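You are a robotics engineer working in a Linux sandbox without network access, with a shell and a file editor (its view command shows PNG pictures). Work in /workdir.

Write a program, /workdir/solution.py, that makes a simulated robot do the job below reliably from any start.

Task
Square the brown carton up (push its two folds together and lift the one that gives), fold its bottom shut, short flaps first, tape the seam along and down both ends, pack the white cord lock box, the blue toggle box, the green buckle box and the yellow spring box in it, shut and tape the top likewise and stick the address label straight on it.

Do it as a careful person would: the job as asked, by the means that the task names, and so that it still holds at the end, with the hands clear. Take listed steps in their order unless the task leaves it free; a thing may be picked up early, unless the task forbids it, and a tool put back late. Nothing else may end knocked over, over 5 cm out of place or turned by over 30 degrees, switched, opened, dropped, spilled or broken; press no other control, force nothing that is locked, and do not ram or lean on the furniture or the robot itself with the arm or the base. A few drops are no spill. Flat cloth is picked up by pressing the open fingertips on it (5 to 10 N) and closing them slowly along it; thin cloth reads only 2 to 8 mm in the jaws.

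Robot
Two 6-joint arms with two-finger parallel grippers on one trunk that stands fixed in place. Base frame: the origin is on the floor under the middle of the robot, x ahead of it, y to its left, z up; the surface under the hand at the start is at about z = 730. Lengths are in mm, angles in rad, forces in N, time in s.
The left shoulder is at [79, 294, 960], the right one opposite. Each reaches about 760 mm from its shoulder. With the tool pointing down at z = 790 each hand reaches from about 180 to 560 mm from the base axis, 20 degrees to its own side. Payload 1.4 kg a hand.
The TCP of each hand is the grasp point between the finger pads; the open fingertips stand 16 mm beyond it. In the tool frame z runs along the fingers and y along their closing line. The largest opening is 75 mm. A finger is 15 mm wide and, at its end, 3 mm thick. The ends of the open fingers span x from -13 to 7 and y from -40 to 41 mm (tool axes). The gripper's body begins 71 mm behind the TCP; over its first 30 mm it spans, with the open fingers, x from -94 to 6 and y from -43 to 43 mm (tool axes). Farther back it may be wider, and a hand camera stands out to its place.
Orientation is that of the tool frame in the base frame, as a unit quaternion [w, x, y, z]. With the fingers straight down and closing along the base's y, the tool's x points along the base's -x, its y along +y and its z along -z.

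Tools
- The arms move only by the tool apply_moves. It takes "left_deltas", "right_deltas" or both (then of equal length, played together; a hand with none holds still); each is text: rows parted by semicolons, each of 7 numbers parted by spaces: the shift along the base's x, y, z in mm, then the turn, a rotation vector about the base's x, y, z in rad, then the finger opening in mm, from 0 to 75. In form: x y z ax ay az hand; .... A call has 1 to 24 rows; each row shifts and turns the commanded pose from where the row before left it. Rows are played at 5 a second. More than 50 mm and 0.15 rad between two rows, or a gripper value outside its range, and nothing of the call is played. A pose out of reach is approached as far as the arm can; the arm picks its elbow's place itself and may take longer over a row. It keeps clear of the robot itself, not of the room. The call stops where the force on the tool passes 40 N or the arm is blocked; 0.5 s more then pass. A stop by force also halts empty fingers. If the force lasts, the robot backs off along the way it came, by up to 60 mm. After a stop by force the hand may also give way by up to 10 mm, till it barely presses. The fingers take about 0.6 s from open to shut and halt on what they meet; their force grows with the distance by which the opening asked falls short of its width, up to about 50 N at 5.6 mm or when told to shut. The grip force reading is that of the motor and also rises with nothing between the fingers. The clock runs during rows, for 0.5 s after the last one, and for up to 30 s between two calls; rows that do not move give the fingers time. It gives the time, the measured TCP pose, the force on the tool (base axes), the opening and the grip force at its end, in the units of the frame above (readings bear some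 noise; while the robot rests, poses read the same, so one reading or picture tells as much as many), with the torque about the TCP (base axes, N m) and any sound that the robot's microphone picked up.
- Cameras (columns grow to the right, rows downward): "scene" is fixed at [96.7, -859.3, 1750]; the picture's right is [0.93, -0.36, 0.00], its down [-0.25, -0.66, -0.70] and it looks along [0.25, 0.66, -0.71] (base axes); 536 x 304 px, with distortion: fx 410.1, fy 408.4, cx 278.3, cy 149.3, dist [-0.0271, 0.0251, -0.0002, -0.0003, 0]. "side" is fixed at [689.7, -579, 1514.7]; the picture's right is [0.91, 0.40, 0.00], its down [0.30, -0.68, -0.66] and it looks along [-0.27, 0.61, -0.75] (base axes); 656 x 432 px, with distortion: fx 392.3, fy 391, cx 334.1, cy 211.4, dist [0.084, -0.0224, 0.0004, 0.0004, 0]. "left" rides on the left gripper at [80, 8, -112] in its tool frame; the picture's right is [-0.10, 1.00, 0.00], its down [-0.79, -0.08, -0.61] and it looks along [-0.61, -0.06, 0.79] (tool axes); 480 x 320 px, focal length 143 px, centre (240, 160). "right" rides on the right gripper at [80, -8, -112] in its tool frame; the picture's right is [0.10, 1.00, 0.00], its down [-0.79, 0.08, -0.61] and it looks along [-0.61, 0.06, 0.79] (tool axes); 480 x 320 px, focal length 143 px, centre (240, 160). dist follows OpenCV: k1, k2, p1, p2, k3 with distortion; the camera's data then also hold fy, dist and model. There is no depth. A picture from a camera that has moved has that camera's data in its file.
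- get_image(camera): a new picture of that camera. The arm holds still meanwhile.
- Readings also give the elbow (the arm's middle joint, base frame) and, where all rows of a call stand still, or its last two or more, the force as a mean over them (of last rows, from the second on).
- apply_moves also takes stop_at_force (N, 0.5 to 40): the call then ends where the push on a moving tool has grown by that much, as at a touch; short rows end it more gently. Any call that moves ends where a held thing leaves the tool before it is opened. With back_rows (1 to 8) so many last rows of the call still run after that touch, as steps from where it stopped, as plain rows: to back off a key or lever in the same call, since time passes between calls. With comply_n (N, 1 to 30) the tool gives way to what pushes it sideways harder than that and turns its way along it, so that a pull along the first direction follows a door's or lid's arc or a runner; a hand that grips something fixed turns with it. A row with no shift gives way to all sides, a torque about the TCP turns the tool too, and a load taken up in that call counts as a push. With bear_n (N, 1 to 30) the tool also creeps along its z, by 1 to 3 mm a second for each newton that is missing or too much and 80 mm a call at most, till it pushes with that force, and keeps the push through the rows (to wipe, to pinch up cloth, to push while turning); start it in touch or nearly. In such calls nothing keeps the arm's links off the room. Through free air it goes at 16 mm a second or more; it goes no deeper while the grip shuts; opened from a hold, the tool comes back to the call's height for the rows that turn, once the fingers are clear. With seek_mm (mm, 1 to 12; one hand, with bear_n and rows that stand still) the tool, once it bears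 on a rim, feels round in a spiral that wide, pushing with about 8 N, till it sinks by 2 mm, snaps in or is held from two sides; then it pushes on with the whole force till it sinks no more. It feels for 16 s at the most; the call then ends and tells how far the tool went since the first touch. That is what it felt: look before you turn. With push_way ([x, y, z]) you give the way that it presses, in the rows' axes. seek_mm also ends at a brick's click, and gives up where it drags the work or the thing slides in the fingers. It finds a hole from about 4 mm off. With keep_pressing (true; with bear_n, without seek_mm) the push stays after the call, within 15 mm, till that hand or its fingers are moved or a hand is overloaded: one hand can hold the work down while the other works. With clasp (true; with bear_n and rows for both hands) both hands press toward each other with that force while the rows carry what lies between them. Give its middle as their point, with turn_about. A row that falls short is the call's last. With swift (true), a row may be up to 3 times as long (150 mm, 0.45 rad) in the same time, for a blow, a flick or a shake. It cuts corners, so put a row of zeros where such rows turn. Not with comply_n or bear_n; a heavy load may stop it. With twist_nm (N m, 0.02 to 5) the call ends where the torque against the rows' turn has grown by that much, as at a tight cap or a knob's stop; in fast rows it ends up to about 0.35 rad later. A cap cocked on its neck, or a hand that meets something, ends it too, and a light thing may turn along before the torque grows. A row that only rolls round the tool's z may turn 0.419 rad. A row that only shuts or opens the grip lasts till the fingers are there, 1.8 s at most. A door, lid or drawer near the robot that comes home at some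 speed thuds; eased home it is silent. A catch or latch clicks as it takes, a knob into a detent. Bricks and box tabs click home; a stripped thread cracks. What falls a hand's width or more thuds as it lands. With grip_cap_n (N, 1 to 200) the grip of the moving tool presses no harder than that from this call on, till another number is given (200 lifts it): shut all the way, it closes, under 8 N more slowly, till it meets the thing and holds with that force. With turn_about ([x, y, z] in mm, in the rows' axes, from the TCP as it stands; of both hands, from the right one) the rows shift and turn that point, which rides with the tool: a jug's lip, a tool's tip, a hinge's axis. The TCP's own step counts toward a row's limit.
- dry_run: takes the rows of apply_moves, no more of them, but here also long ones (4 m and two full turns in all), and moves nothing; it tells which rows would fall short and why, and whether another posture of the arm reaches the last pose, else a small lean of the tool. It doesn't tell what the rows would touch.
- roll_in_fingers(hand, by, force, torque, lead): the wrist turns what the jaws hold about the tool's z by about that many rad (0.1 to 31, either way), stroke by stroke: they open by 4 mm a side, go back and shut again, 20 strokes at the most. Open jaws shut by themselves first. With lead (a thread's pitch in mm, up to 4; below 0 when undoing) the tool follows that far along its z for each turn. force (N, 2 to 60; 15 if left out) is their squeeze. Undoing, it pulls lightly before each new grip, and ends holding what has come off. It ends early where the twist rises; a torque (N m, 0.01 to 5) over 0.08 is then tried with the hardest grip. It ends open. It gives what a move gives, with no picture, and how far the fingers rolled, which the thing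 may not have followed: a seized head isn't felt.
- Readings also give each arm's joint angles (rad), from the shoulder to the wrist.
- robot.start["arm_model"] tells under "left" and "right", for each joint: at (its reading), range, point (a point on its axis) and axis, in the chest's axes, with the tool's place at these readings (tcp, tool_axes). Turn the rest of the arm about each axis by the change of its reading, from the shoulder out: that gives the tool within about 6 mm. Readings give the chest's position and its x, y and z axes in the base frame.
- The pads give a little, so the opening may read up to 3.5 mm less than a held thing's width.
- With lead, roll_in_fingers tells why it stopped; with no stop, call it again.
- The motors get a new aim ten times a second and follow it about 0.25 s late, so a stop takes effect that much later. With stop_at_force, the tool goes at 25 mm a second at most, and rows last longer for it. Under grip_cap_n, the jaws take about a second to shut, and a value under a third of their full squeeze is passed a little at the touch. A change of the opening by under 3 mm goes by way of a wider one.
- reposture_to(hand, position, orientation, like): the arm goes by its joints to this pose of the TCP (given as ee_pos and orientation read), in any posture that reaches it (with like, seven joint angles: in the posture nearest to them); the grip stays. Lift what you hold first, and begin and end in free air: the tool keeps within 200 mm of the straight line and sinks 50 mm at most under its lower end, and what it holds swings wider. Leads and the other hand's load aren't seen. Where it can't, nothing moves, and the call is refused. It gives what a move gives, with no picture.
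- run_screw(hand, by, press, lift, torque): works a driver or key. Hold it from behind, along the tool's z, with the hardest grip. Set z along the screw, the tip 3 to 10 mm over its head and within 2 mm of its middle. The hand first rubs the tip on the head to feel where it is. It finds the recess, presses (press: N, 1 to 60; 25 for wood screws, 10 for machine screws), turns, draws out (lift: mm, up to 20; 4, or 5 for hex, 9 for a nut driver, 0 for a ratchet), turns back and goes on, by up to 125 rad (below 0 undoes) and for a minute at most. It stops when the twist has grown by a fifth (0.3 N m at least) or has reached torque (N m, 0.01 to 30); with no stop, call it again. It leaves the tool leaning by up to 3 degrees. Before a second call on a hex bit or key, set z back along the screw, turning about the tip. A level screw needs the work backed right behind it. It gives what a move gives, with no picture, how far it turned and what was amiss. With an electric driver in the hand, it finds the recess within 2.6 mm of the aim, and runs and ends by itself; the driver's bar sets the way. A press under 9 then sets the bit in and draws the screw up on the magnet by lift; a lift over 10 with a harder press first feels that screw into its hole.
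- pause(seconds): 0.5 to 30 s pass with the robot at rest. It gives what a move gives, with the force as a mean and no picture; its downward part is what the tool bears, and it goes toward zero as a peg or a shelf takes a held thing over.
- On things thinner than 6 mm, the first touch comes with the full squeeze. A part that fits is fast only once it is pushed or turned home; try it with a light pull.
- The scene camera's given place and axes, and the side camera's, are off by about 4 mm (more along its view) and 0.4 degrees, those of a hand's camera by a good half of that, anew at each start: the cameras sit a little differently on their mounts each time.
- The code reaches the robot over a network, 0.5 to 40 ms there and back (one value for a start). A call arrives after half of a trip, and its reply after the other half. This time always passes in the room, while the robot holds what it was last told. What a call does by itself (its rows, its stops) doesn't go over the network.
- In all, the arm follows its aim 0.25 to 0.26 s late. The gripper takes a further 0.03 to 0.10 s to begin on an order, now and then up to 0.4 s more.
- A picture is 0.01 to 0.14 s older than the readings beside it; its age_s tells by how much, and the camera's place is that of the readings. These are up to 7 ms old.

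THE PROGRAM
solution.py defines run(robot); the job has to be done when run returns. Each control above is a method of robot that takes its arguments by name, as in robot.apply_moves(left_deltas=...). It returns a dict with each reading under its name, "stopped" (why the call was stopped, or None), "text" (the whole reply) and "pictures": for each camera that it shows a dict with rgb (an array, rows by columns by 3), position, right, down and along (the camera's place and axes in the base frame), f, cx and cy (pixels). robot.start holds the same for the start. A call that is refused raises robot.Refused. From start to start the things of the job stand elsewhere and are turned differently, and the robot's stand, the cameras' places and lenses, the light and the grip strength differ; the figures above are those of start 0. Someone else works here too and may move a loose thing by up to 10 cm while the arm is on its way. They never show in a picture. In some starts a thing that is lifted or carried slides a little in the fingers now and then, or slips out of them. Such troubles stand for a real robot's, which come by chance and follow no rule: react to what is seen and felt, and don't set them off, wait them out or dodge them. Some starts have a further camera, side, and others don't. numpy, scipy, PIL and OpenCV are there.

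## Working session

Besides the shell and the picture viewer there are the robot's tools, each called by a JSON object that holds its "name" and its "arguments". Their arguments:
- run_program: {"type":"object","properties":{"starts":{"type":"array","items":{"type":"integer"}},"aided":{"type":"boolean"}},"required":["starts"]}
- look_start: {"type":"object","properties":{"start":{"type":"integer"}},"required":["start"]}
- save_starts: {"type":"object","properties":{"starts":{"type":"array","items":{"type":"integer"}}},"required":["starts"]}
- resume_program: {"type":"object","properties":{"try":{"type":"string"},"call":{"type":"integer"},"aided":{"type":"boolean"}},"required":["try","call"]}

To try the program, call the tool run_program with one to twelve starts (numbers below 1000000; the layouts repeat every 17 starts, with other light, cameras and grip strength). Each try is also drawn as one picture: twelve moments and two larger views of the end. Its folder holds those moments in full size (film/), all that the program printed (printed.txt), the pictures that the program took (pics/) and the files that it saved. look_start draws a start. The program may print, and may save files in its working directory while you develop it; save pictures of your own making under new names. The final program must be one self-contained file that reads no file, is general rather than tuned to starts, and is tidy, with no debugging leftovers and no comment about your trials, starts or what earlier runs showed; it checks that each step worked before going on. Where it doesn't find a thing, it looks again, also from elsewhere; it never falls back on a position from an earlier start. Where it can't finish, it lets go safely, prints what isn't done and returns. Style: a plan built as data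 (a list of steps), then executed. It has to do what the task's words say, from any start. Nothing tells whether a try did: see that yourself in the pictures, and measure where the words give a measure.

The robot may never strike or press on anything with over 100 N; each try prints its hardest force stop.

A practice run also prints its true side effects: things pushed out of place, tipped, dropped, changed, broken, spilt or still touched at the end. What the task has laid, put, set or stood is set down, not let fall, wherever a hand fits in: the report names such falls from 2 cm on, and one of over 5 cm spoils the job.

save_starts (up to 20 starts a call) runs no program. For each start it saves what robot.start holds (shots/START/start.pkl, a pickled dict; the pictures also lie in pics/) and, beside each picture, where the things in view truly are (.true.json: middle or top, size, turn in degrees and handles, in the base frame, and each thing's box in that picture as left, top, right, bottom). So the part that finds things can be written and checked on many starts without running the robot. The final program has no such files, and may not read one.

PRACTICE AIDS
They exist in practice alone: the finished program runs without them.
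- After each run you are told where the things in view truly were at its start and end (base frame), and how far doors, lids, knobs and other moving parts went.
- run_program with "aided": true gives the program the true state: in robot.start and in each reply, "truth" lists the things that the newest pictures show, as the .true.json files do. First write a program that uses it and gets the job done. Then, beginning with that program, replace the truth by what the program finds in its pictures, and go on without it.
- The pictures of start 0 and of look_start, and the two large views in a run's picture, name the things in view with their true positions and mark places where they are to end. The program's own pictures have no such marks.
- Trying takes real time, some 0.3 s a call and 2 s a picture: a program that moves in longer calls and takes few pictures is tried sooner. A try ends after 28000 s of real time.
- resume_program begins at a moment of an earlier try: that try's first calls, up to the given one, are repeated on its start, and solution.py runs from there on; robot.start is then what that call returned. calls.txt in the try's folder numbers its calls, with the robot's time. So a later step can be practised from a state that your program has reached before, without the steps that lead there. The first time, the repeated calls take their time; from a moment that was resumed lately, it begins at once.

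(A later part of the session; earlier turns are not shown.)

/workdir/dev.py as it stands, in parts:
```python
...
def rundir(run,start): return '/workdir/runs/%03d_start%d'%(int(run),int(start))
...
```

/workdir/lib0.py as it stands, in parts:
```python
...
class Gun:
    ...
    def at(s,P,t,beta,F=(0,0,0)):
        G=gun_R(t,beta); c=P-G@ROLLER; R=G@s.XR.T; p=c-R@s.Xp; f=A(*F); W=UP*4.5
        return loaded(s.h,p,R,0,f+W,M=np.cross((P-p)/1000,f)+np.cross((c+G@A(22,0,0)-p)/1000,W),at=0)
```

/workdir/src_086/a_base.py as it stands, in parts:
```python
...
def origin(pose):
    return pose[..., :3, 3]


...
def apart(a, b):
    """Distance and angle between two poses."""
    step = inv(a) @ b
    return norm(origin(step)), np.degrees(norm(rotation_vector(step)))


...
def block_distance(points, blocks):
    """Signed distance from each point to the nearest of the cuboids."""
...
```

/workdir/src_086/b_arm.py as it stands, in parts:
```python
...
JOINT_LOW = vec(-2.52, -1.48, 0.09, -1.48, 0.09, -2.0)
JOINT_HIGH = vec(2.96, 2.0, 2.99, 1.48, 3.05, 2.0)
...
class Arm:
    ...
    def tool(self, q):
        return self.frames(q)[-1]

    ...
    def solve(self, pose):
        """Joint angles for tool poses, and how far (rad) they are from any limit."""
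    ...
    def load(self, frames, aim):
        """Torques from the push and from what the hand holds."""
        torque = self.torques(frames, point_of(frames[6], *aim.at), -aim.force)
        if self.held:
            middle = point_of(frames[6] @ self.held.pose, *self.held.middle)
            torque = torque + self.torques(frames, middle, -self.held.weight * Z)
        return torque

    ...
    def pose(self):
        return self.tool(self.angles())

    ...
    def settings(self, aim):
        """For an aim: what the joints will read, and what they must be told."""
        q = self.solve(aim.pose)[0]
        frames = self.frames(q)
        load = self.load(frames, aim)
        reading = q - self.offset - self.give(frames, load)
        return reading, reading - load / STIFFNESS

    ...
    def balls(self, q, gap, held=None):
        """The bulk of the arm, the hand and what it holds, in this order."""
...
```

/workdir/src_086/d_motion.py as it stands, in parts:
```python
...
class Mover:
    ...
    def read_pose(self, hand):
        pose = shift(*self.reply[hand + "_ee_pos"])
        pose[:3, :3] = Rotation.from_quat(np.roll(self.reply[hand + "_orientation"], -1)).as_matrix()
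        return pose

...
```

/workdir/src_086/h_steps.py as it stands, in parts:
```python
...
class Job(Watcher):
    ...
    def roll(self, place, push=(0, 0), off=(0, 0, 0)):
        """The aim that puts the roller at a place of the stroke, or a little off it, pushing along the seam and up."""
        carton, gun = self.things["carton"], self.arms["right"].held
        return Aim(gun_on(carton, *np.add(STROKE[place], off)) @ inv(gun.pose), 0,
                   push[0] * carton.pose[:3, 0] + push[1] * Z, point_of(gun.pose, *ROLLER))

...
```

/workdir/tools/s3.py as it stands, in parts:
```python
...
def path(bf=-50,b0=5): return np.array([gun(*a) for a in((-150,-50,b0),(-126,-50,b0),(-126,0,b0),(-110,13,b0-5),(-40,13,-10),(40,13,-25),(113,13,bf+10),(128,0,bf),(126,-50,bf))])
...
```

```bash
cd /workdir && tools/lh 86 59 915 978 | cut -c1-200; sed -n '/^305 /p;/^304 /p' runs/086_start51/calls.txt | cut -c1-400; cat > /tmp/a.py <<'EOF'
import sys; sys.path[:0]=['/workdir','/workdir/tools']
from dev import *
np.set_printoptions(precision=2)
print(JOINT_LOW,JOINT_HIGH)
for s in (51,50,54,57):
  F=sorted(glob.glob(rundir(86,s)+'/v*righ.pk'))
  for f in F[1:2]:
    o=pickle.load(open(f,'rb')); m=o['m']; a=m.arms['right']; a.held=a.held.at(inv(a.pose())@o['sighting'].thing.pose)
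    print(s,f[-12:],a.offset)
    for aim in (m.roll('off'),m.roll('cut'),m.roll('cut',off=(5,35,5)),m.roll('cut',off=(10,70,10))):
        q,sp=a.solve(aim.pose); b=a.balls(q,22); d=block_distance(b[:,:3],ROBOT_BODY)-b[:,3]
        print(q,round(sp,2),origin(aim.pose).round(),d[1:].min().round(),d[1:].argmin())
EOF
python /tmp/a.py; cat src/b_arm.py
```

```text
#915 sc 122/14 lrs 435,-16/140 sk-1 err [3 0 0] 0.2 sk-2 fl[nan 90 99 90]
#915 see label 91/7 lrs 539,-266/-19 err [5 -1 0] 0.7
#928 put gun 330,-480/75
#942 confirm label 60/0 ls 539,-268/-20 err [5 -3 0] -0.3
#954 cc 104/0 ls 433,-13/139 sk-2 err [4 1 0] -0.2 sk-2 fl[90 90 99 90]
#958 laid label 4/10 ls 428,45/-43 err [-106 310 20] -22.5
#974 see stuck 9/4 lrs 573,164/14 err [39 429 20] 34.3
#978 see stuck 14/5 lrls 582,150/-43 err [48 415 20] -22.7
== 25 press the address label down #978 1708s
304 577.3 s apply_moves
305 581.1 s apply_moves
[-2.52 -1.48  0.09 -1.48  0.09 -2.  ] [2.96 2.   2.99 1.48 3.05 2.  ]
51 v1016righ.pk [ 0.    0.   -0.    0.08  0.01  0.03]
[ 0.67 -0.09  2.55 -0.87  1.67  0.2 ] 0.44 [ 421.  -34. 1023.] 86.0 0
[ 0.58  0.07  2.63 -1.11  1.57  0.44] 0.29 [429. -46. 983.] 86.0 0
[ 0.67 -0.09  2.54 -0.86  1.66  0.35] 0.45 [ 418.  -30. 1027.] 86.0 0
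[ 0.75 -0.19  2.42 -0.64  1.75  0.27] 0.57 [ 407.  -12. 1070.] 85.0 0
50 /v254righ.pk [ 0.   -0.    0.01  0.02  0.    0.01]
[ 0.66 -0.19  2.25 -0.43  1.66  0.21] 0.74 [ 426.  -27. 1100.] 90.0 0
[ 0.57 -0.13  2.39 -0.63  1.56  0.45] 0.61 [ 434.  -39. 1059.] 90.0 0
[ 0.65 -0.19  2.25 -0.42  1.64  0.36] 0.75 [ 423.  -23. 1103.] 90.0 0
[ 0.73 -0.21  2.08 -0.24  1.73  0.28] 0.91 [ 412.   -6. 1146.] 89.0 0
54 /v261righ.pk [-0.    0.02 -0.   -0.01 -0.04  0.02]
[ 0.65 -0.15  2.26 -0.49  1.6   0.2 ] 0.73 [ 418.  -28. 1099.] 92.0 0
[ 0.56 -0.07  2.39 -0.69  1.51  0.44] 0.6 [ 427.  -40. 1059.] 93.0 0
[ 0.64 -0.15  2.25 -0.48  1.59  0.35] 0.73 [ 415.  -24. 1103.] 92.0 0
[ 0.72 -0.18  2.1  -0.3   1.67  0.27] 0.89 [ 403.   -7. 1146.] 92.0 0
57 /v256righ.pk [ 0.    0.01 -0.01  0.    0.   -0.01]
[ 0.64 -0.18  2.31 -0.55  1.62  0.2 ] 0.67 [ 420.  -30. 1099.] 92.0 0
[ 0.56 -0.11  2.43 -0.75  1.53  0.45] 0.55 [ 428.  -42. 1059.] 93.0 0
[ 0.64 -0.19  2.3  -0.54  1.61  0.36] 0.68 [ 417.  -25. 1103.] 92.0 0
[ 0.72 -0.22  2.15 -0.35  1.7   0.27] 0.83 [ 405.   -8. 1145.] 92.0 0


# ---------------------------------------------------------------------------
# The arms: kinematics, softness and bulk
# ---------------------------------------------------------------------------

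ARM_BASE = {"left": shift(60, 300, 960), "right": shift(60, -300, 960)}
LINKS = np.array([[0, 0, 0], [20, 0, 0], [0, 0, 264], [-60, 0, 245], [0, 0, 74], [0, 0, 0]], float)
JOINT_AXES = "zyyyxz"
WRIST_TO_TCP = vec(44, 0, 166.4)
JOINT_LOW = vec(-2.52, -1.48, 0.09, -1.48, 0.09, -2.0)
JOINT_HIGH = vec(2.96, 2.0, 2.99, 1.48, 3.05, 2.0)
STIFFNESS = vec(80, 80, 80, 10, 10, 10)                 # N m / rad, of the motors
FLEX = vec(0.6, 0.55, 0.65, 5.5, 9.9, 8.0) * 1e-3       # rad / N m, not in the readings
PLAY = vec(0, 0, 0, 1.5, 1.4, 1.3) * 1e-3               # rad, taken up under load
SWING_PLAY = 2.65e-3                                    # rad that the first joint trails
DRAG = vec(5, 10, 10, 8.5, 9, 8) * 1e-3                 # rad that friction holds back
SLACK, SLACK_PER_NEWTON = 22, 4.8                       # mm that a pushing tool may trail its command
SAG = 43                                                # and one that carries something
TIP = 16                                                # fingertips beyond the TCP
TIP_CORNERS = np.array([[x, y, TIP] for x in (-11, 5) for y in (-3, 3)], float)
SHUT_FINGERS = np.array([[x, side * np.interp(z, (-42, -15, TIP), (20, 8, 3)), z]
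                         for z in range(TIP, -41, -4) for side in (-1, 1)
                         for x in (6, np.interp(z, (-40, 0, TIP), (-58, -18, -12)))])
OPEN = 75

# The bulk of an arm as balls: x, y, z, radius.
LINK_BALLS = {
    1: [[0, 0, z, 42] for z in (0, 66, 132, 198, 264)],
    2: [[-35, 0, 15, 44]] + [[-60, 0, z, 37] for z in (50, 100, 150, 200)],
    3: [[0, 0, 0, 40], [0, 0, 38, 34], [0, 0, 74, 35], [-45, 0, 74, 35], [-72, 0, 74, 35]],
}
PALM_BALLS = ([[x, y, -80, 19] for x in (-76, -44, -10) for y in (-26, 26)]
              + [[-44, 0, -105, 32], [-44, 0, -135, 32], [-78, 0, -100, 18], [-8, 0, -72, 18]]
              + [[x, 0, -124, 9] for x in (0, 20, 40, 60)] + [[86, 0, -122, 22]])
FINGER_BALLS = ([[x, 17, -62, 17] for x in (-80, -56, -32, -7)]
                + [[x, 9, -40, 13] for x in (-52, -28, -4)]
                + [[x, 5, -20, 9] for x in (-30, -15, 0)]
                + [[x, 3, -3, 6] for x in (-15, 1)] + [[x, 1.5, 12, 4] for x in (-8, 2)])
BODY_BALLS = sum(map(len, LINK_BALLS.values())) + len(PALM_BALLS) + 2 * (len(FINGER_BALLS) - 4)

# Where the tool is to be, its opening, and the force that it is to exert at a point of its own.
Aim = collections.namedtuple("Aim", "pose gap force at", defaults=(0, np.zeros(3), vec(0, 0, TIP)))

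# A commanded pose, the one to rest on if the call ends there (friction holds the arm), and the opening.
Order = collections.namedtuple("Order", "pose rest gap")


def hand_balls(gap):
    """The balls of a hand in the tool frame; the fingertips come last."""
    fingers = [[x, side * (y + gap / 2), z, r] for x, y, z, r in FINGER_BALLS for side in (-1, 1)]
    return np.array(PALM_BALLS + fingers, float)


class Arm:
    def __init__(self, hand):
        self.hand = hand
        self.signs = np.where([1, 0, 0, 0, 1, 1], SIGN[hand], 1)
        self.base = ARM_BASE[hand]          # where the arm truly stands
        self.offset = np.zeros(6)           # true joint angles less their readings
        self.mount = None                   # the camera in the tool frame
        self.reading = None
        self.command = None                 # the pose that the robot was last told
        self.sure = False                   # whether that pose is known exactly
        self.lead = np.zeros(6)             # how far the command runs ahead, against friction
        self.aim = Aim(None, OPEN)
        self.held = None                    # a Thing whose pose is in the tool frame

    def holding(self, thing):
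        twin = copy.copy(self)
        twin.held = thing
        return twin

    def frames(self, q):
        """The frames of the six links and of the tool."""
        angles = np.degrees(q - vec(0, 0, 0, 0, np.pi / 2, 0)) * self.signs
        frames = [self.base]
        for k, axis in enumerate(JOINT_AXES):
            link = turn(axis, angles[..., k])
            link[..., :3, 3] = LINKS[k]
            frames.append(frames[-1] @ link)
        return frames[1:] + [frames[-1] @ shift(*WRIST_TO_TCP)]

    def tool(self, q):
        return self.frames(q)[-1]

    def told(self, q):
        """The pose that the robot, with its own model, takes these joint angles for."""
        q = np.clip(q, JOINT_LOW + 0.005, JOINT_HIGH - 0.005)
        return ARM_BASE[self.hand] @ inv(self.base) @ self.tool(q)

    def solve(self, pose):
        """Joint angles for tool poses, and how far (rad) they are from any limit."""
        pose = inv(self.base) @ pose
        wrist = point_of(pose, *-WRIST_TO_TCP)
        swing = azimuth(wrist)
        local = turn("z", -swing) @ pose
        pitch = (np.arctan2(local[..., 0, 2], local[..., 2, 2]) + 0.5) % (2 * np.pi) - 0.5
        out = norm(wrist[..., :2], axis=-1) - LINKS[1, 0] - LINKS[4, 2] * np.sin(pitch)
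        up = wrist[..., 2] - LINKS[4, 2] * np.cos(pitch)
        span, upper, fore = np.hypot(out, up), norm(LINKS[2]), norm(LINKS[3])
        bend = np.arccos(np.clip((span ** 2 - upper ** 2 - fore ** 2) / (2 * upper * fore), -1, 1))
        shoulder = np.arctan2(out, up) - np.arctan2(fore * np.sin(bend), upper + fore * np.cos(bend))
        elbow = bend - np.arctan2(LINKS[3, 0], LINKS[3, 2])
        q = self.signs * np.stack([np.radians(swing), shoulder, elbow, pitch - shoulder - elbow,
                                   -np.arcsin(np.clip(local[..., 1, 2], -1, 1)),
                                   np.arctan2(local[..., 1, 0], local[..., 1, 1])], -1)
        q[..., 4] += np.pi / 2
        spare = np.minimum(q - self.offset - JOINT_LOW, JOINT_HIGH - q + self.offset).min(-1)
        return q, np.minimum(spare, (upper + fore - span - 6) / 200)

    def torques(self, frames, point, force, joints=6):
        """Torques (N m) that a force at a point of the arm puts on its first joints."""
        axes = np.stack([frames[k][..., :3, "xyz".index(a)] for k, a in enumerate(JOINT_AXES)], -2)
        levers = point[..., None, :] - np.stack([origin(frame) for frame in frames[:6]], -2)
        moments = np.cross(levers, force[..., None, :])
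        return (axes * moments).sum(-1) * self.signs * (np.arange(6) < joints) / 1000

    def load(self, frames, aim):
        """Torques from the push and from what the hand holds."""
        torque = self.torques(frames, point_of(frames[6], *aim.at), -aim.force)
        if self.held:
            middle = point_of(frames[6] @ self.held.pose, *self.held.middle)
            torque = torque + self.torques(frames, middle, -self.held.weight * Z)
        return torque

    def give(self, frames, load=0):
        """How far the joints give beyond their readings, under weight and load."""
        torque = (load + self.torques(frames, point_of(frames[6], -40, 0, -100), -9 * Z)
                  + self.torques(frames, origin(frames[3]), -10 * Z, 3)
                  + self.torques(frames, origin(frames[2]), -12 * Z, 2))
        return FLEX * torque + PLAY * np.tanh(torque / 0.03)

    def angles(self):
        """The true joint angles."""
        q = self.reading + self.offset
        frames = self.frames(q)
        q[0] -= SWING_PLAY * np.clip(2 * self.lead[0] / DRAG[0], -1, 1)
        return q + self.give(frames, self.load(frames, self.aim))

    def pose(self):
        return self.tool(self.angles())

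    def strength(self, aim):
        """How many times an aim's push the arm can give before the robot reports it as blocked."""
        q = self.solve(aim.pose)[0]
        frames = self.frames(q)
        trail = norm(origin(self.tool(q + self.load(frames, aim) / STIFFNESS) - frames[6]), axis=-1)
        push = norm(aim.force, axis=-1)
        return SLACK / np.maximum(trail * (push > 0) - SLACK_PER_NEWTON * push, 1)

    def settings(self, aim):
        """For an aim: what the joints will read, and what they must be told."""
        q = self.solve(aim.pose)[0]
        frames = self.frames(q)
        load = self.load(frames, aim)
        reading = q - self.offset - self.give(frames, load)
        return reading, reading - load / STIFFNESS

    def order(self, aim):
        """What the robot is told for an aim."""
        reading, told = self.settings(aim)
        told = told + self.lead
        trail = norm(origin(self.tool(told) - self.tool(reading))) * (not aim.force.any())
        return Order(self.told(told), self.told(reading + (told - reading) * SAG / max(trail, SAG)), aim.gap)

    def balls(self, q, gap, held=None):
        """The bulk of the arm, the hand and what it holds, in this order."""
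        frames = self.frames(q)
        parts = [carry_balls(frames[k], np.array(balls, float)) for k, balls in LINK_BALLS.items()]
        parts.append(carry_balls(frames[6], hand_balls(gap)))
        if held:
            parts.append(carry_balls(frames[6] @ held.pose, held.balls))
        return np.concatenate(parts, -2)
```

```bash
cd /workdir && sed -n '/^class Thing/,$p' src/c_things.py
```

```text
class Thing:
    """A rigid thing, described in its own frame.

    shape: cuboids to keep clear of. core: cuboids that are surely solid. balls: its bulk when carried.
    patches: (colours, cuboids) whose outlines show in a picture. marks: (colours, points) by which it
    is searched for. falls: the ways in which it may come to lie once it is shaken, as by a fall.
    overhang: the share of it that may stand out over the table's edge.
    """

    overhang = 0

    def __init__(self, pose, shape, balls=(), weight=0, middle=(0, 0, 0), patches=(), marks=(), core=(), falls=()):
        self.pose, self.shape, self.core, self.patches, self.own_marks = pose, shape, core, patches, marks
        self.balls, self.weight, self.middle = np.array(balls, float), weight, vec(*middle)
        self.falls, self.shaken = falls, False

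    def looks(self):
        return [(colours, [(self.pose @ pose, half) for pose, half in blocks])
                for colours, blocks in self.patches]

    def marks(self):
        """Those that show from above."""
        eye, core = origin(self.pose) + 900 * Z, self.solid().blocks()
        for colours, points in self.own_marks:
            rays = carry(self.pose, points) - eye
            yield colours, eye + rays[free_length(eye, unit(rays), core) > norm(rays, axis=1) - 6]

    def solid(self):
        return Thing(self.pose, self.core)

    def spread(self):
        """How far each of the values of varied may go."""
        return vec(40, 40, 0, 0, 0, 0.3) + self.shaken * vec(0, 0, 6, 0.12, 0.12, 0)

    def varied(self, values):
        middle = origin(self.pose)
        return self.at(moved(twist(values) @ moved(self.pose, -middle), middle))

    def variants(self):
        """Other states in which the thing may be found."""
        return []

    def attitudes(self):
        """Other ways in which the thing may be found lying."""
        return [self.at(spot(*origin(self.pose)[:2], TABLE, 0) @ fall) for fall in self.falls if self.shaken]

    def settled(self):
        """The thing as it would lie at rest on the table."""
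        fall = max(self.falls or [moved(self.pose, -TABLE * Z)], key=lambda fall: fall[2, :3] @ self.pose[2, :3])
        pose = turn("z", yaw_of(self.pose @ inv(fall))) @ fall
        return self.at(moved(pose, np.r_[origin(self.pose - pose)[:2], TABLE]), shaken=False)

    def askew(self):
        return tilt_of(self.pose) > 4

    def tidied(self):
        """The same thing, described in the usual one of the ways that its symmetry allows."""
        return self

    def blocks(self):
        return [(self.pose @ pose, half) for pose, half in self.shape]

    def points(self, spacing=30):
        """Points spread through the thing."""
        grids = [combinations(*(np.linspace(-h, h, int(2 * h / spacing) + 2) for h in half))
                 for _, half in self.blocks()]
        return np.vstack([carry(pose, np.transpose(grid)) for (pose, _), grid in zip(self.blocks(), grids)])

    def feet(self):
        """The points that have to be over the table."""
        points = self.points()
        points = points[points[:, 2] < points[:, 2].min() + 15]
        return points + self.overhang * (point_of(self.pose, *self.middle) - points)

    def at(self, pose, **changes):
        """A copy that stands elsewhere."""
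        twin = copy.copy(self)
        vars(twin).update(changes, pose=pose)
        return twin


class Carton(Thing):
    """x runs along the seam and z along the creases between the walls.

    skew is 0 when it is square and -90 when it lies flat. flaps[0] are the four
    flaps at the +z end and flaps[1] the others, each 0 when straight and 90 when shut.
    ends names these two ends, and taped tells down which walls their tape runs.
    middle is that of its contents.
    """

    def __init__(self, pose, skew):
        super().__init__(pose, [], weight=CARTON_WEIGHT)
        self.skew, self.flaps, self.ends = skew, np.zeros((2, 4)), ("top", "bottom")
        self.taped = np.zeros((2, 4), bool)

    def wall(self, side):
        """Frame in the middle of a wall, x pointing outward."""
        facing, lean = self.pose @ turn("z", 180 * (side // 2)), turn("z", -self.skew)
        if side in SHORT_SIDES:
            return facing @ shift(HALF_LENGTH) @ lean @ shift(CARD / 2)
        return facing @ shift(*point_of(lean, y=HALF_WIDTH)) @ turn("z", 90) @ shift(CARD / 2)

    def flap(self, side, angle, end=0):
        """Frame in the middle of a flap's crease: z along the flap, x out of its outer face."""
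        height = SHORT_HINGE if side in SHORT_SIDES else LONG_HINGE
        return self.wall(side) @ turn("x", 180 * end) @ shift(z=height) @ turn("y", -angle)

    def blocks(self):
        plates = []
        for side in range(4):
            short = side in SHORT_SIDES
            wide, high = (HALF_WIDTH, SHORT_HINGE) if short else (HALF_LENGTH, LONG_HINGE)
            plates.append((self.wall(side), vec(CARD / 2, wide, high)))
            for end in np.flatnonzero(~np.isnan(self.flaps[:, side])):
                plates.append((self.flap(side, self.flaps[end, side], end) @ shift(z=FLAP / 2),
                               vec(CARD / 2, wide - (3.5 if short else 2), FLAP / 2)))
        return plates

    def looks(self):
        return [(CARTON_COLOURS, self.blocks())]

    def marks(self):
        corners = np.transpose(combinations((0,), (-0.9, 0.9), (-0.8, 0.8)))
        return [(CARTON_COLOURS, np.vstack([carry(pose, corners * half) for pose, half in self.blocks()]))]

    def lies(self):
        return abs(self.pose[2, 2]) < 0.5

    def balance_point(self):
        poses, halves = map(np.array, zip(*self.blocks()))
        own, contents = np.average(origin(poses), 0, halves.prod(1)), point_of(self.pose, *self.middle)
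        return contents + (own - contents) * CARTON_WEIGHT / self.weight

    def feet(self):
        feet = super().feet()
        if self.lies():
            return np.vstack([(feet + 2 * feet.mean(0)) / 3, point_of(self.wall(3), y=HALF_LENGTH + 10)])
        return 0.8 * feet + 0.2 * feet.mean(0)

    def upper_end(self):
        return None if self.lies() else self.ends[0]

    def spread(self):
        skew, flap = (0, 0) if self.skew < -87 else (15, 3) if self.lies() else (3, 10)
        return np.r_[super().spread(), skew, flap * (self.flaps[0] < 85)]

    def varied(self, values):
        twin = super().varied(values).folded(dict(enumerate(self.flaps[0] + values[7:])))
        skew = self.skew + values[6]
        return twin.opened(skew + 90) if self.lies() else twin.at(twin.pose, skew=skew)

    def variants(self):
        if self.lies():
            return [self.opened(angle) for angle in (2, 22, 45, 70, 90, 110) if self.flaps.max() < FOLDED]
        groups = [(NEAR,), (FAR,), LONG_SIDES] + [(side,) for side in SHORT_SIDES if self.flaps[0, FAR] < FOLDED]
        return [self.folded(dict.fromkeys(sides, angle)) for sides in groups for angle in (0, 26, 53, 90)
                if abs(angle - self.flaps[0, sides]).min() > 15 and not self.taped[0].any()]

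    def attitudes(self):
        return [rested(self.at(self.pose @ turn("x", tumble))).tidied() for tumble in (-90, 90) if self.skew > -30]

    def settled(self):
        face = FACES[(FACES[:, 2, :3] @ self.pose[2, :3]).argmax()]
        return rested(self.at(spot(*origin(self.pose), yaw_of(self.pose @ inv(face))) @ face, shaken=False))

    def folded(self, changes):
        """A copy with some of the upper flaps at other angles, or left out (nan)."""
        flaps = self.flaps.copy()
        for side, angle in changes.items():
            flaps[0, side] = angle
        return self.at(self.pose, flaps=flaps)

    def folding(self, side):
        """The carton with all the space that a flap sweeps as it is shut, and a little more."""
        own = self.at(np.eye(4))
        swept = [block((-10, -HALF_LENGTH - 4, 0), (10, HALF_LENGTH + 4, FLAP + 6), own.flap(side, angle))
                 for angle in (20, 40, 60, 80)]
        return Thing(self.pose, own.blocks() + swept)

    def shut(self):
        return self.folded(dict.fromkeys(range(4), 90))

    def opened(self, angle):
        """A copy, lying on wall 3 as this one does, with the short walls raised to an angle."""
        twin = self.at(self.pose, skew=angle - 90)
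        return twin.at(self.wall(3) @ inv(twin.wall(3)) @ twin.pose)

    def tidied(self):
        """The same carton, described so that z does not point down nor x to the right."""
        if self.skew < -85 and self.pose[1, 0] < 0:
            return self.at(self.pose @ turn("y", 180))
        if self.pose[2, 2] < -0.5:
            flipped = np.ix_((1, 0), (0, 3, 2, 1))
            return self.at(self.pose @ turn("x", 180), skew=-self.skew, ends=self.ends[::-1],
                           flaps=self.flaps[flipped], taped=self.taped[flipped]).tidied()
        if self.pose[2, 2] > 0.5 and self.pose[1, 0] < 0:
            return self.at(self.pose @ turn("z", 180), middle=self.middle * vec(-1, -1, 1),
                           flaps=np.roll(self.flaps, 2, 1), taped=np.roll(self.taped, 2, 1))
        return self


def rested(thing, above=0):
    """The thing lowered or raised till it stands on the table."""
    lowest = min(origin(pose)[2] - abs(pose[2, :3]) @ half for pose, half in thing.blocks())
    return thing.at(moved(thing.pose, (TABLE + above - lowest) * Z))


def levelled(thing, **changes):
    """The thing as it would lie upright on the table, under where it is."""
    return rested(thing.at(spot(*origin(thing.pose), yaw_of(thing.pose)), **changes))


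class Box(Thing):
    def attitudes(self):
        """After a fall it is known by its outline alone: either broad face may be up."""
        return [box.at(box.pose, patches=self.patches[:1]) for box in super().attitudes()]


def make_flat_carton():
    return rested(Carton(turn("x", 90), 0).opened(2))


def make_box(colour):
    shape, sticker = [block(-BOX_HALF, BOX_HALF)], [block((-39, -18, 17.5), (39, 18, 18))]
    patches = [((colour, "white", "grey"), shape)]
    marks = [((colour,), ring(43, 21, 18)), ((colour, "white"), ring(28, 10, 18))]
    if colour == "white":
        marks.append((("table",), ring(70, 48, 18)))
    else:
        patches.append((("white",), sticker))
        marks.append(((colour,), np.transpose(combinations((-47, 47), (-16, 0, 16), (0, 18)))))
    balls = [[x, y, 0, 19] for x in (-32, -11, 11, 32) for y in (-9, 9)]
    falls = [shift(z=abs(way[2, :3]) @ BOX_HALF) @ way for way in FACES[[0, 1, 4]]]
    return rested(Box(np.eye(4), shape, balls, BOX_WEIGHT, (0, 0, 0), patches, marks, padded(shape, -2), falls))


def make_gun():
    """x runs from the handle to the head, z is up when it lies on the table."""
    handle = block((-154, -28, -15), (-26, -9, 15))
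    shape = [block((-155, -29, -13), (-20, -5, 17)), block((-20, -48, -29), (92, 64, 29)),
             block((80, -65, -29), (155, -15, 29))]
    balls = ([[x, -17, 0, 19] for x in (-140, -115, -90, -65, -40)]
             + [[*(ROLL + 28 * heading(a)), 33] for a in range(0, 360, 60)]
             + [[x, y, z, 16] for x, y in ((100, -35), (122, -36), (140, -50)) for z in (-14, 14)])
    red = ("red", "floor")
    tape = (disc(ROLL, ROLL_RADIUS, -24, 24) + disc(ROLLER, ROLLER_RADIUS, -24, 24)[::2]
            + [block((0, -0.5, -24), (100, 0.5, 24), spot(84, 32.7, 0, -62.8))])
    patches = [(red, [handle]), (CARTON_COLOURS, tape)] + [(red, disc(ROLL, 38.2, z, z + 1)) for z in (23, -24)]
    core = disc(ROLL, ROLL_RADIUS - 3, -22, 22, 45) + [
        block((-40, -36, -30), (60, 24, -28)), block((0, -40, -30), (110, 0, -28), spot(58, 24, 0, -37))]
    falls = [shift(z=z) @ turn("y", pitch) @ turn("x", roll)
             for z, pitch, roll in ((29, 0, 0), (46, -7, 90), (49, -22, -90), (58, 0, -90), (87, 48, -90), (27, -4, 180))]
    circle = np.array([heading(a) for a in range(0, 360, 30)])
    marks = [(red, ring(50, 0, 4) + vec(-93, -18, 0)), (("white", "grey", "dark"), ring(35, 20, -30) + vec(10, -6, 0))]
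    marks += [(colours, ROLL + radius * circle + z * Z)
              for colours, radius in ((red, 25), (CARTON_COLOURS, 46)) for z in (18, -18)]
    return rested(Thing(np.eye(4), shape, balls, 4.5, (22, 0, 0), patches, marks, core, falls).at(np.eye(4), overhang=0.45))


def make_label():
    """The label as it lies on the feeder, from which it sticks out toward -x."""
    shape = [block(-LABEL_HALF, LABEL_HALF)]
    balls = [[x, y, 0, 8] for x in (-50, -25, 0, 25, 50) for y in (-32, 0, 32)]
    rim = ring(72, 49, 0, 7)
    return Thing(shift(z=TABLE + FEEDER_HEIGHT), shape, balls, patches=[(("white",), shape)],
                 marks=[(("white",), ring(50, 31, 0)), (("dark",), rim[rim[:, 0] > -10])])


def make_laid_label(pose, rise=0):
    """The label on the carton. The third by which it is held rises at some angle."""
    shape = [block(LABEL_HALF * vec(-1 / 3, -1, -1), LABEL_HALF),
             block(LABEL_HALF * vec(-2 / 3, -1, -1), LABEL_HALF * vec(0, 1, 1), shift(-LABEL_THIRD / 2) @ turn("y", rise))]
    return Thing(pose, [], patches=[(("white", "grey"), shape)], marks=[(("white", "grey"), ring(50, 31, 0))])


def make_feeder(label_pose):
    return Thing(label_pose, [block((-32, -58, -FEEDER_HEIGHT), (84, 58, -1))])


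def make_stand():
    """The instruction card; the frame is on the table under the middle of its lower edge."""
    card = [block((0, -210, 0), (2, 210, 304), turn("y", 30))]
    face, around = carry(turn("y", 30), np.transpose(combinations((0,), range(-195, 196, 65), (20, 70, 150)))), \
        ring(30, 235, 0, 7)
    return Thing(shift(z=TABLE), [block((0, -212, 0), (195, 212, 6)), block((-4, -212, 0), (20, 212, 312), turn("y", 30))],
                 patches=[(("white", "grey"), card)],
                 marks=[(("white", "grey", "card", "tape"), face), (("table",), around[around[:, 0] < 30])])


def make_table():
    """The frame is in the middle of the top, x pointing to its far edge."""
    x, y = TABLE_HALF
    return Thing(shift(z=TABLE), [block((-x, -y, -40), (x, y, 0))],
                 patches=[(("table", "blue"), [block((-x, -y, -TABLE_EDGE), (x, y, 0))])],
                 marks=[(("table",), ring(x - 35, y - 35, 0, 12)), (NOT_TABLE, ring(x + 35, y + 35, 0, 12))])


def make_room(table_pose):
    """The walls behind and left of the table, and the sideboard on its right."""
    x, y = TABLE_HALF
    return Thing(table_pose, [block((-1000, y - 2, -700), (x, y + 300, 900)),
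                              block((x, -y, -700), (x + 300, y, 900)),
                              block((200 - x, -y - 400, -700), (x, -y - 30, 320))])
```

```bash
cd /workdir; cat > /tmp/a.py <<'EOF'
import sys; sys.path[:0]=['/workdir','/workdir/tools']
from dev import *
np.set_printoptions(precision=2)
for s in (51,50,54,57,59,60):
  F=sorted(glob.glob(rundir(86,s)+'/v*righ.pk'),key=lambda f:int(f.split('/v')[-1][:-7]))
  for f in (F[1],F[-1]):
    o=pickle.load(open(f,'rb')); m=o['m']; a=m.arms['right']; 
    now=(apart(a.command,m.read_pose('right')), m.reply['right_wrist_force'])
    a.held=a.held.at(inv(a.pose())@o['sighting'].thing.pose)
    T=[]
    for aim in (m.roll('over'),m.roll('before'),m.roll('on',off=(0,8,0)),m.roll('cut'),m.roll('cut',off=(10,70,10)),m.roll('cut',off=(10,70,20)),m.roll('cut',off=(10,70,30)),m.roll('cut',off=(-40,70,20)),m.roll('cut',off=(10,70,0))):
        r,t=a.settings(aim); T.append('%.0f/%.0f'%apart(a.tool(t),a.tool(r)))
    print(s,f[-11:],T,np.round(now[0],1),now[1])
EOF
python /tmp/a.py; grep -h "blocked" runs/08[0-6]_start*/log.txt | grep -v TROUBLE | cut -c1-100 | sort | uniq -c | head -30;  tools/lh 86 51 940 960 | cut -c1-200
```

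```text
--
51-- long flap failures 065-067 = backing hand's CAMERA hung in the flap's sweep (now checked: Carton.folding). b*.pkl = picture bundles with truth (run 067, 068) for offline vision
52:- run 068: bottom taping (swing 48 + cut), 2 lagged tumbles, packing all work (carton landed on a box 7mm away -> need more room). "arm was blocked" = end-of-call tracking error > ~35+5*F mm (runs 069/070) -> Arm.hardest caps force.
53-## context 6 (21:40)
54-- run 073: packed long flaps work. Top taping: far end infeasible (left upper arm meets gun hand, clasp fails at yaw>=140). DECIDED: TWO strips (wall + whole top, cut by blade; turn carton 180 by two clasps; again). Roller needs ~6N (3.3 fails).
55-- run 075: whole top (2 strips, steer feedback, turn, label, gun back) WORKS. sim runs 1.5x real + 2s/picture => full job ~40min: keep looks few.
--
66-## context 11 (02:30)
67:- 079 diagnosis: "blocked" = trail > ~50+3.3F at END of call (gun weight alone ~45+-6) -> eased last row. Tape contrast on shaded wall is only 0.2. Carton does not move under straddle (loaded camera is 6mm off). Open tube skews easily toward closing (-> clasp bias). Box top-press drag works. Someone moved a box in 79:8 (tools/mv.py). tools/fv.py = whole views
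68-## context 12 (03:30)
69-- fixed: marks visible from above, trust(), has_moved, Station.urgent, label in 2 steps (24 stick, 25 press, 26 gun back, 27 away). tools/fs.py run:start:step = dry run from logged state; tools/why.py = searches of one step
70-- run 080 (17,18,20,22,24,25,26,29,30,31; 62 min): done 17,20,22,25,29,30; 18 fails 21, 24/26/31 fail at label
51 v289righ.pk ['43/9', '42/8', '46/9', '48/9', '49/9', '48/9', '44/8', '49/9', '49/9'] [46.   8.8] [1.1, 0.0, -3.8]
51 1249righ.pk ['45/9', '43/8', '46/9', '45/8', '50/9', '50/9', '48/9', '50/9', '48/9'] [44.4  8.5] [1.7, 0.6, -4.8]
50 v254righ.pk ['44/8', '43/8', '46/9', '47/9', '48/9', '46/8', '43/8', '47/9', '48/9'] [44.6  8.3] [1.9, 0.2, -4.6]
50 v889righ.pk ['40/8', '39/8', '41/8', '35/7', '42/8', '45/8', '47/9', '44/8', '37/7'] [43.5  8.8] [1.8, -0.3, -4.6]
54 v261righ.pk ['45/9', '44/9', '48/9', '48/9', '50/9', '48/9', '45/8', '49/9', '49/9'] [42.6  8.1] [-0.1, 1.5, -3.6]
54 v803righ.pk ['43/8', '42/8', '46/9', '45/9', '49/9', '48/9', '46/8', '49/9', '48/9'] [42.3  8.1] [0.9, -0.5, -3.2]
57 v256righ.pk ['44/9', '42/8', '46/9', '48/9', '50/9', '48/9', '45/8', '49/9', '49/9'] [42.8  8.4] [0.7, 0.4, -3.9]
57 v929righ.pk ['42/8', '41/8', '42/8', '37/7', '42/8', '46/9', '49/9', '44/9', '39/7'] [50.4  9.1] [0.8, -0.4, -4.3]
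59 v256righ.pk ['43/9', '42/8', '46/9', '47/9', '49/9', '47/9', '44/8', '48/9', '48/9'] [43.2  8.4] [1.0, 0.3, -3.0]
59 v883righ.pk ['43/8', '41/8', '44/9', '42/8', '47/9', '49/9', '48/9', '48/9', '44/8'] [42.3  8.4] [1.1, -0.5, -4.8]
60 v261righ.pk ['44/9', '43/9', '47/9', '48/9', '50/9', '49/9', '46/8', '50/9', '49/9'] [46.2  9. ] [1.5, 0.3, -4.6]
60 v791righ.pk ['41/8', '39/8', '43/9', '44/8', '48/9', '48/9', '46/8', '49/9', '47/9'] [43.2  8.8] [0.5, 0.2, -4.4]
      1   !! 1122 stopped in row 14 (right hand): the arm was blocked; the commanded pose is now the measure
      1   !! 1195 stopped in row 14 (right hand): the arm was blocked; the commanded pose is now the measure
      1   !! 1262 stopped in row 14 (right hand): the arm was blocked; the commanded pose is now the measure
      1   !! 210 stopped in row 4 (right hand): the arm was blocked; the commanded pose is now the measured 
      1   !! 219 stopped in row 4 (right hand): the arm was blocked; the commanded pose is now the measured 
      1   !! 235 stopped in row 4 (right hand): the arm was blocked; the commanded pose is now the measured 
      1   !! 244 stopped in row 4 (right hand): the arm was blocked; the commanded pose is now the measured 
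      1   !! 275 stopped in row 4 (right hand): the arm was blocked; the commanded pose is now the measured 
      1   !! 283 stopped in row 4 (right hand): the arm was blocked; the commanded pose is now the measured 
      1   !! 305 stopped in row 14 (right hand): the arm was blocked; the commanded pose is now the measured
      1   !! 307 stopped in row 2 (right hand): the arm was blocked; the commanded pose is now the measured 
      1   !! 383 stopped in row 14 (right hand): the arm was blocked; the commanded pose is now the measured
      1   !! 385 stopped in row 3 (right hand): the arm was blocked; the commanded pose is now the measured 
      1   !! 417 stopped in row 14 (right hand): the arm was blocked; the commanded pose is now the measured
      1   !! 419 stopped in row 3 (right hand): the arm was blocked; the commanded pose is now the measured 
      1   !! 543 stopped in row 20 (left hand): the arm was blocked (hand on something outside); the command
      1   !! 547 stopped in row 14 (right hand): the arm was blocked; the commanded pose is now the measured
      1   !! 549 stopped in row 3 (right hand): the arm was blocked; the commanded pose is now the measured 
      1   !! 585 stopped in row 20 (left hand): the arm was blocked (hand on something outside); the command
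      1   !! 644 stopped in row 21 (left hand): the arm was blocked (hand on something outside); the command
      1   !! 689 stopped in row 2 (left hand): the arm was blocked; the commanded pose is now the measured o
      1   !! 736 stopped in row 21 (left hand): the arm was blocked (hand on something outside); the command
      1   !! 743 stopped in row 2 (left hand): the arm was blocked (hand on something outside); the commande
      1   !! 746 stopped in row 17 (left hand): the arm was blocked; the commanded pose is now the measured 
      1   !! 778 stopped in row 5 (right hand): the arm was blocked (hand on something outside); the command
      1   !! 79 stopped in row 4 (right hand): the arm was blocked (hand on something outside); the commande
      1   !! 835 stopped in row 21 (left hand): the arm was blocked (hand on something outside); the command
      1   !! 907 stopped in row 21 (left hand): the arm was blocked (hand on something outside); the command
      1   !! 956 stopped in row 14 (right hand): the arm was blocked; the commanded pose is now the measured
#941 held right 54/6 lrs 520,-196/-54 err [-4 -3 -1] -89.9 tilt 91
#949 tacked L[-4 0 -3][-1 1 27] R[4 -8 -2][2 0 1]
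 !! 955 heard: snap
#955 cut L[-1 -2 -1][1 0 0] R[3 2 4][0 -1 0]
 !! 956 stopped in row 14 (right hand): the arm was blocked
 !! 956 stop right trail 79mm 14deg F[0 2 -4] push [0 0 0]
#956 TROUBLE tape the top from one end: the arm stopped (stopped in row 14 (right hand): the arm was blocked
#960 put gun 396,-383/52
```

```bash
cd /workdir && tools/lh 86 65 612 790 | cut -c1-150; echo; tools/lh 86 55 555 605 | cut -c1-150; echo; tools/lh 86 57 470 575 | cut -c1-170; echo; tools/lh 86 52 715 750 | cut -c1-150
```

```text
#618 held left 20/8 lrs 476,50/11 err [9 1 -1] -0.6 tilt 15
#623 cc 175/3 lrs 469,105/100 sk-2 err [10 0 0] 0.3 sk-3
#624 in L[-4 0 0][0 0 1] R[-2 -4 -6][1 1 0]
#630 packed green 58/2 lrs 476,44/9 err [10 0 -2] 0.2 tilt 3
== 16 pack box 4 of 4 #630 1185s
#630 sc 181/3 lrs 469,105/100 sk-2 err [10 1 0] 0.2 sk-3
#630 see yellow 43/12 lrs 614,495/3 err [10 2 0] 0.5
#642 TROUBLE pack box 4 of 4: the fingers missed the yellow spring box
#652 see yellow 84/11 lrs 617,495/3 err [12 2 0] -0.4
#657 see yellow 98/8 lrls 618,497/3 err [13 4 0] 0.4
#658 sc 160/5 lrs 470,105/99 sk-2 err [11 0 0] -0.3 sk-3
#669 TROUBLE pack box 4 of 4: the fingers missed the yellow spring box
#679 see yellow 82/13 lrs 617,494/2 err [12 2 0] -0.7
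#684 see yellow 99/7 lrls 617,495/3 err [12 3 0] 0.0
#685 sc 159/5 lrs 469,105/99 sk-2 err [10 0 0] -0.1 sk-3
#697 TROUBLE pack box 4 of 4: the fingers missed the yellow spring box
#707 see yellow 92/15 lrs 619,494/3 err [13 4 0] 0.1
#712 see yellow 112/4 lrls 619,494/3 err [13 4 0] 0.1
#713 sc 149/3 lrs 469,105/100 sk-2 err [10 1 0] -0.0 sk-3
#713 clasp 467,15/100 [30, 30]
#721 cc 181/10 lrs 470,106/100 sk-3 err [11 2 0] 0.1 sk-3
#728 sc 179/9 lrs 467,15/100 sk-2 err [10 0 0] 0.2 sk-3
#728 see yellow 33/8 rs 619,492/2 err [13 2 0] -0.6
#740 TROUBLE pack box 4 of 4: the fingers missed the yellow spring box
#749 see yellow 66/15 lrs 618,492/0 err [11 2 0] -2.6
#753 see yellow 90/6 lrls 618,493/3 err [11 3 0] -0.1
#754 sc 160/5 lrs 466,14/100 sk-3 err [9 -1 0] 0.2 sk-3
#766 put yellow 470,285/-0
#776 see yellow 65/0 lrs 467,287/-1 err [11 3 0] 0.1

#564 see green 62/4 lrs 528,82/7 err [9 3 0] 1.2
#564 see yellow 0/2 rs 501,212/-37 err [8 3 0] 0.4
#568 see yellow 79/9 rls 501,212/-37 err [8 3 0] 0.0
#580 TROUBLE pack box 3 of 4: the fingers missed the yellow spring box
#589 see yellow 65/16 lrs 505,212/-34 err [10 2 0] 2.5
#593 see yellow 111/22 lrls 503,213/-36 err [8 3 0] 0.9
#594 sc 140/13 lrs 374,63/91 sk0 err [8 2 0] 0.3 sk0
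#594 see green 84/1 lrs 527,83/8 err [8 4 0] 2.5
#594 drag green buckle box 523,133/8 [23]

#470 see blue 87/17 lrls 396,379/19 err [1 1 0] 0.1
#482 put blue 410,330/-0
 !! 486 stopped in row 1 (left hand): the force on the tool passed its limit at 40 N (the readings are from after the stop)
 !! 486 stop left trail 21mm 3deg F[-1 0 3] push [0 0 0]
#486 TROUBLE pack box 2 of 4: the arm stopped (stopped in row 1 (left hand): the force on the tool passed its limit at 40 N (the readings are from aft
#496 sc 198/12 lrs 439,20/119 sk-2 err [2 -3 0] 0.0 sk-3
#496 see blue 89/11 lrs 420,336/1 err [1 -1 0] -0.3
 !! 509 heard: thud
 !! 509 stopped in row 12 (left hand): the held thing left the tool
 !! 509 stop left trail 141mm 19deg F[1 -2 0] push [0 0 0]
#509 TROUBLE pack box 2 of 4: the arm stopped (stopped in row 12 (left hand): the held thing left the tool
#519 see blue 57/11 lrs 425,277/3 err [0 -2 0] -0.8
#523 see blue 114/9 lrls 427,277/4 err [2 -2 0] 0.1
#524 sc 163/6 lrs 439,21/119 sk-2 [-1 3 -1 0] err [2 -2 0] 0.1 sk-3
#524 clasp 405,105/100 [26, 30]
#532 cc 151/11 lrs 438,19/119 sk-2 [-3 0 -1 -1] err [1 -4 0] 0.1 sk-3
#539 sc 139/10 lrs 405,102/99 sk-2 [-3 0 -4 -1] err [0 -3 0] -0.3 sk-3
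#539 see blue 39/14 lrs 427,277/3 err [2 -2 0] -0.7
 !! 547 stopped in row 1 (left hand): the force on the tool passed its limit at 40 N (the readings are from after the stop)
 !! 547 stop left trail 10mm 1deg F[-1 0 4] push [0 0 0]
#547 TROUBLE pack box 2 of 4: the arm stopped (stopped in row 1 (left hand): the force on the tool passed its limit at 40 N (the readings are from aft
#557 sc 180/11 lrs 405,102/99 sk-2 [-2 2 3 0] err [0 -2 0] 0.0 sk-3
#557 moved blue 12/49 lrs 422,253/7 err [125 -72 -279] 6.6 tilt 8
#557 see blue 5/15 lrs 555,159/-22 err [258 -166 -250] -22.5 tilt 8
#561 see blue 22/88 lrls 411,258/7 err [26 -20 0] -90.0
#566 see blue 0/28 lrlls 672,380/18 err [287 102 7] -78.8
#571 see blue 132/12 rllrs 386,276/97 err [1 -2 0] -0.1
#571 clasp 375,-30/100 [23, 30]

#718 sc 112/0 lrs 433,61/101 sk-3 [90 50 90 51] err [-2 1 0] 0.2 sk-2 fl[100 52 88 51]
== 20 lay the tape gun ready #718 1258s
#735 TROUBLE lay the tape gun ready: the fingers missed the gun
```

```bash
cd /workdir && cat tools/pic.py; sed -n '/def label_poses/,/def straddle_poses/p' src/f_holds.py; sed -n '938,959p' runs/086_start59/calls.txt
```

```text
"""pic.py run:start:call[:x0:y0:x1:y1] ... pictures taken by calls"""
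import sys; sys.path[:0]=['/workdir','/workdir/tools']
from dev import *
from mont import mont
from PIL import Image
ims=[]
for a in sys.argv[1:]:
    p=list(map(int,a.split(':'))); im=Image.open(picfile(rundir(*p[:2]),p[2])).convert('RGB')
    if p[3:]: im=im.crop(p[3:])
    ims.append(np.array(im.resize((600,400),Image.LANCZOS))[...,::-1].copy())
mont(ims,'/workdir/v/m.png',min(2,len(ims)),1.0,sys.argv[1:])
    def label_poses(self, carton, skip=()):
        """One hand at the feeder and on the carton with the label, the other pressing it on, and its place there."""
        label, options = self.things["label"], []
        veer, first, lean, roll, facing, side = combinations(range(-60, 61, 15), (44, 52, 60, 68), (62, 68), (90, -90),
                                                             (0, 180), (1, -1))
        taking, laying = (shift(-LABEL_THIRD - 1) @ pointing(veer, angle, roll) @ AT_TIP for angle in (first, lean))
        goals = carton.pose @ shift(0, side * LABEL_ASIDE, TOP + 3) @ turn("z", facing)
        poses = np.stack([label.pose @ shift(x, 0, z) @ taking for x, z in ((-45, 14), (0, 0), (-25, 55))]
                         + [goals @ shift(x, 0, z) @ laying for x, z in ((20, 85), (0, 0), (-55, 12))], 1)
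        for hand in HANDS:
            hold = self.choose(hand, poses, 12, abs(veer) / 2 + (68 - lean) / 2 + 68 - first - side - roll / 90,
                               near=[[self.things["feeder"]]] * 3 + [[carton]] * 3,
                               skip=("carton", "label", "feeder", *skip))
            goal = inv(carton.pose) @ goals[(poses == hold.poses).all((1, 2, 3)).argmax()]
            options.append((hold, hold if hold.merit < -6 else self.press_poses(
                OTHER[hand], carton, [origin(goal)[:2]], repeats=goal[0, 0] * vec(LABEL_THIRD, 5),
                beside=self.sweep(hand, hold.poses[4:], 12)), goal))
        return max(options, key=lambda option: min(option[0].merit, option[1].merit))

    def labelling_poses(self, carton):
        return self.label_poses(carton, ("gun",))[:2] if "label" in self.things else ()

    def clasp_poses(self, hand, way):
        """Shut fingers against a wall: before, all along the carton's way, and after.

        The carton can swivel on the fingertips, so they need to follow only a share of its turn.
        """
        tumble, walls = tumble_between(way[0], way[-1]), clasped_walls(hand, way) @ shift(CARD / 2)
        phase, slant, side, behind = combinations(range(0, 360, 10 if tumble else 20), (20, 29, 38, 50), (-1, 1),
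                                                  (0,) if tumble else (0, 0.35, 0.7))
        rolled = SIGN[hand] * ROLL_DOWN * tumble * np.eye(len(way))[-1]
        swivel = -behind[:, None] * wrap(yaw_of(walls) - yaw_of(walls[3]))
        grips = turn("y", -90) @ turn("z", phase) @ turn("x", side * slant) @ AT_TIP
        poses = touching(walls @ turn("x", rolled) @ turn("z", swivel) @ grips[:, None], walls[:, :3, 0])
        before, after = (moved(poses[:, [k]], 22 * walls[k, :3, 0]) for k in (0, -1))
        return self.on_carton(hand, np.concatenate([before, poses, after], 1), 0,
                              abs(slant - 38) / 4 + 6 * behind, way[:1] + way + way[-1:])

    def straddle_poses(self, carton, **conditions):
938 1633.4 s apply_moves
939 1636.9 s apply_moves
940 1637.9 s pause
941 1637.9 s get_image
942 1638.0 s get_image
943 1639.8 s apply_moves
944 1641.9 s apply_moves
945 1642.8 s apply_moves
946 1644.0 s apply_moves
947 1645.0 s apply_moves
948 1647.4 s apply_moves
949 1650.5 s apply_moves
950 1655.3 s apply_moves
951 1656.6 s apply_moves
952 1657.6 s pause
953 1657.6 s get_image
954 1657.6 s get_image
955 1661.8 s apply_moves
956 1662.8 s pause
957 1662.8 s get_image
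958 1662.8 s get_image
959 1668.9 s apply_moves
```

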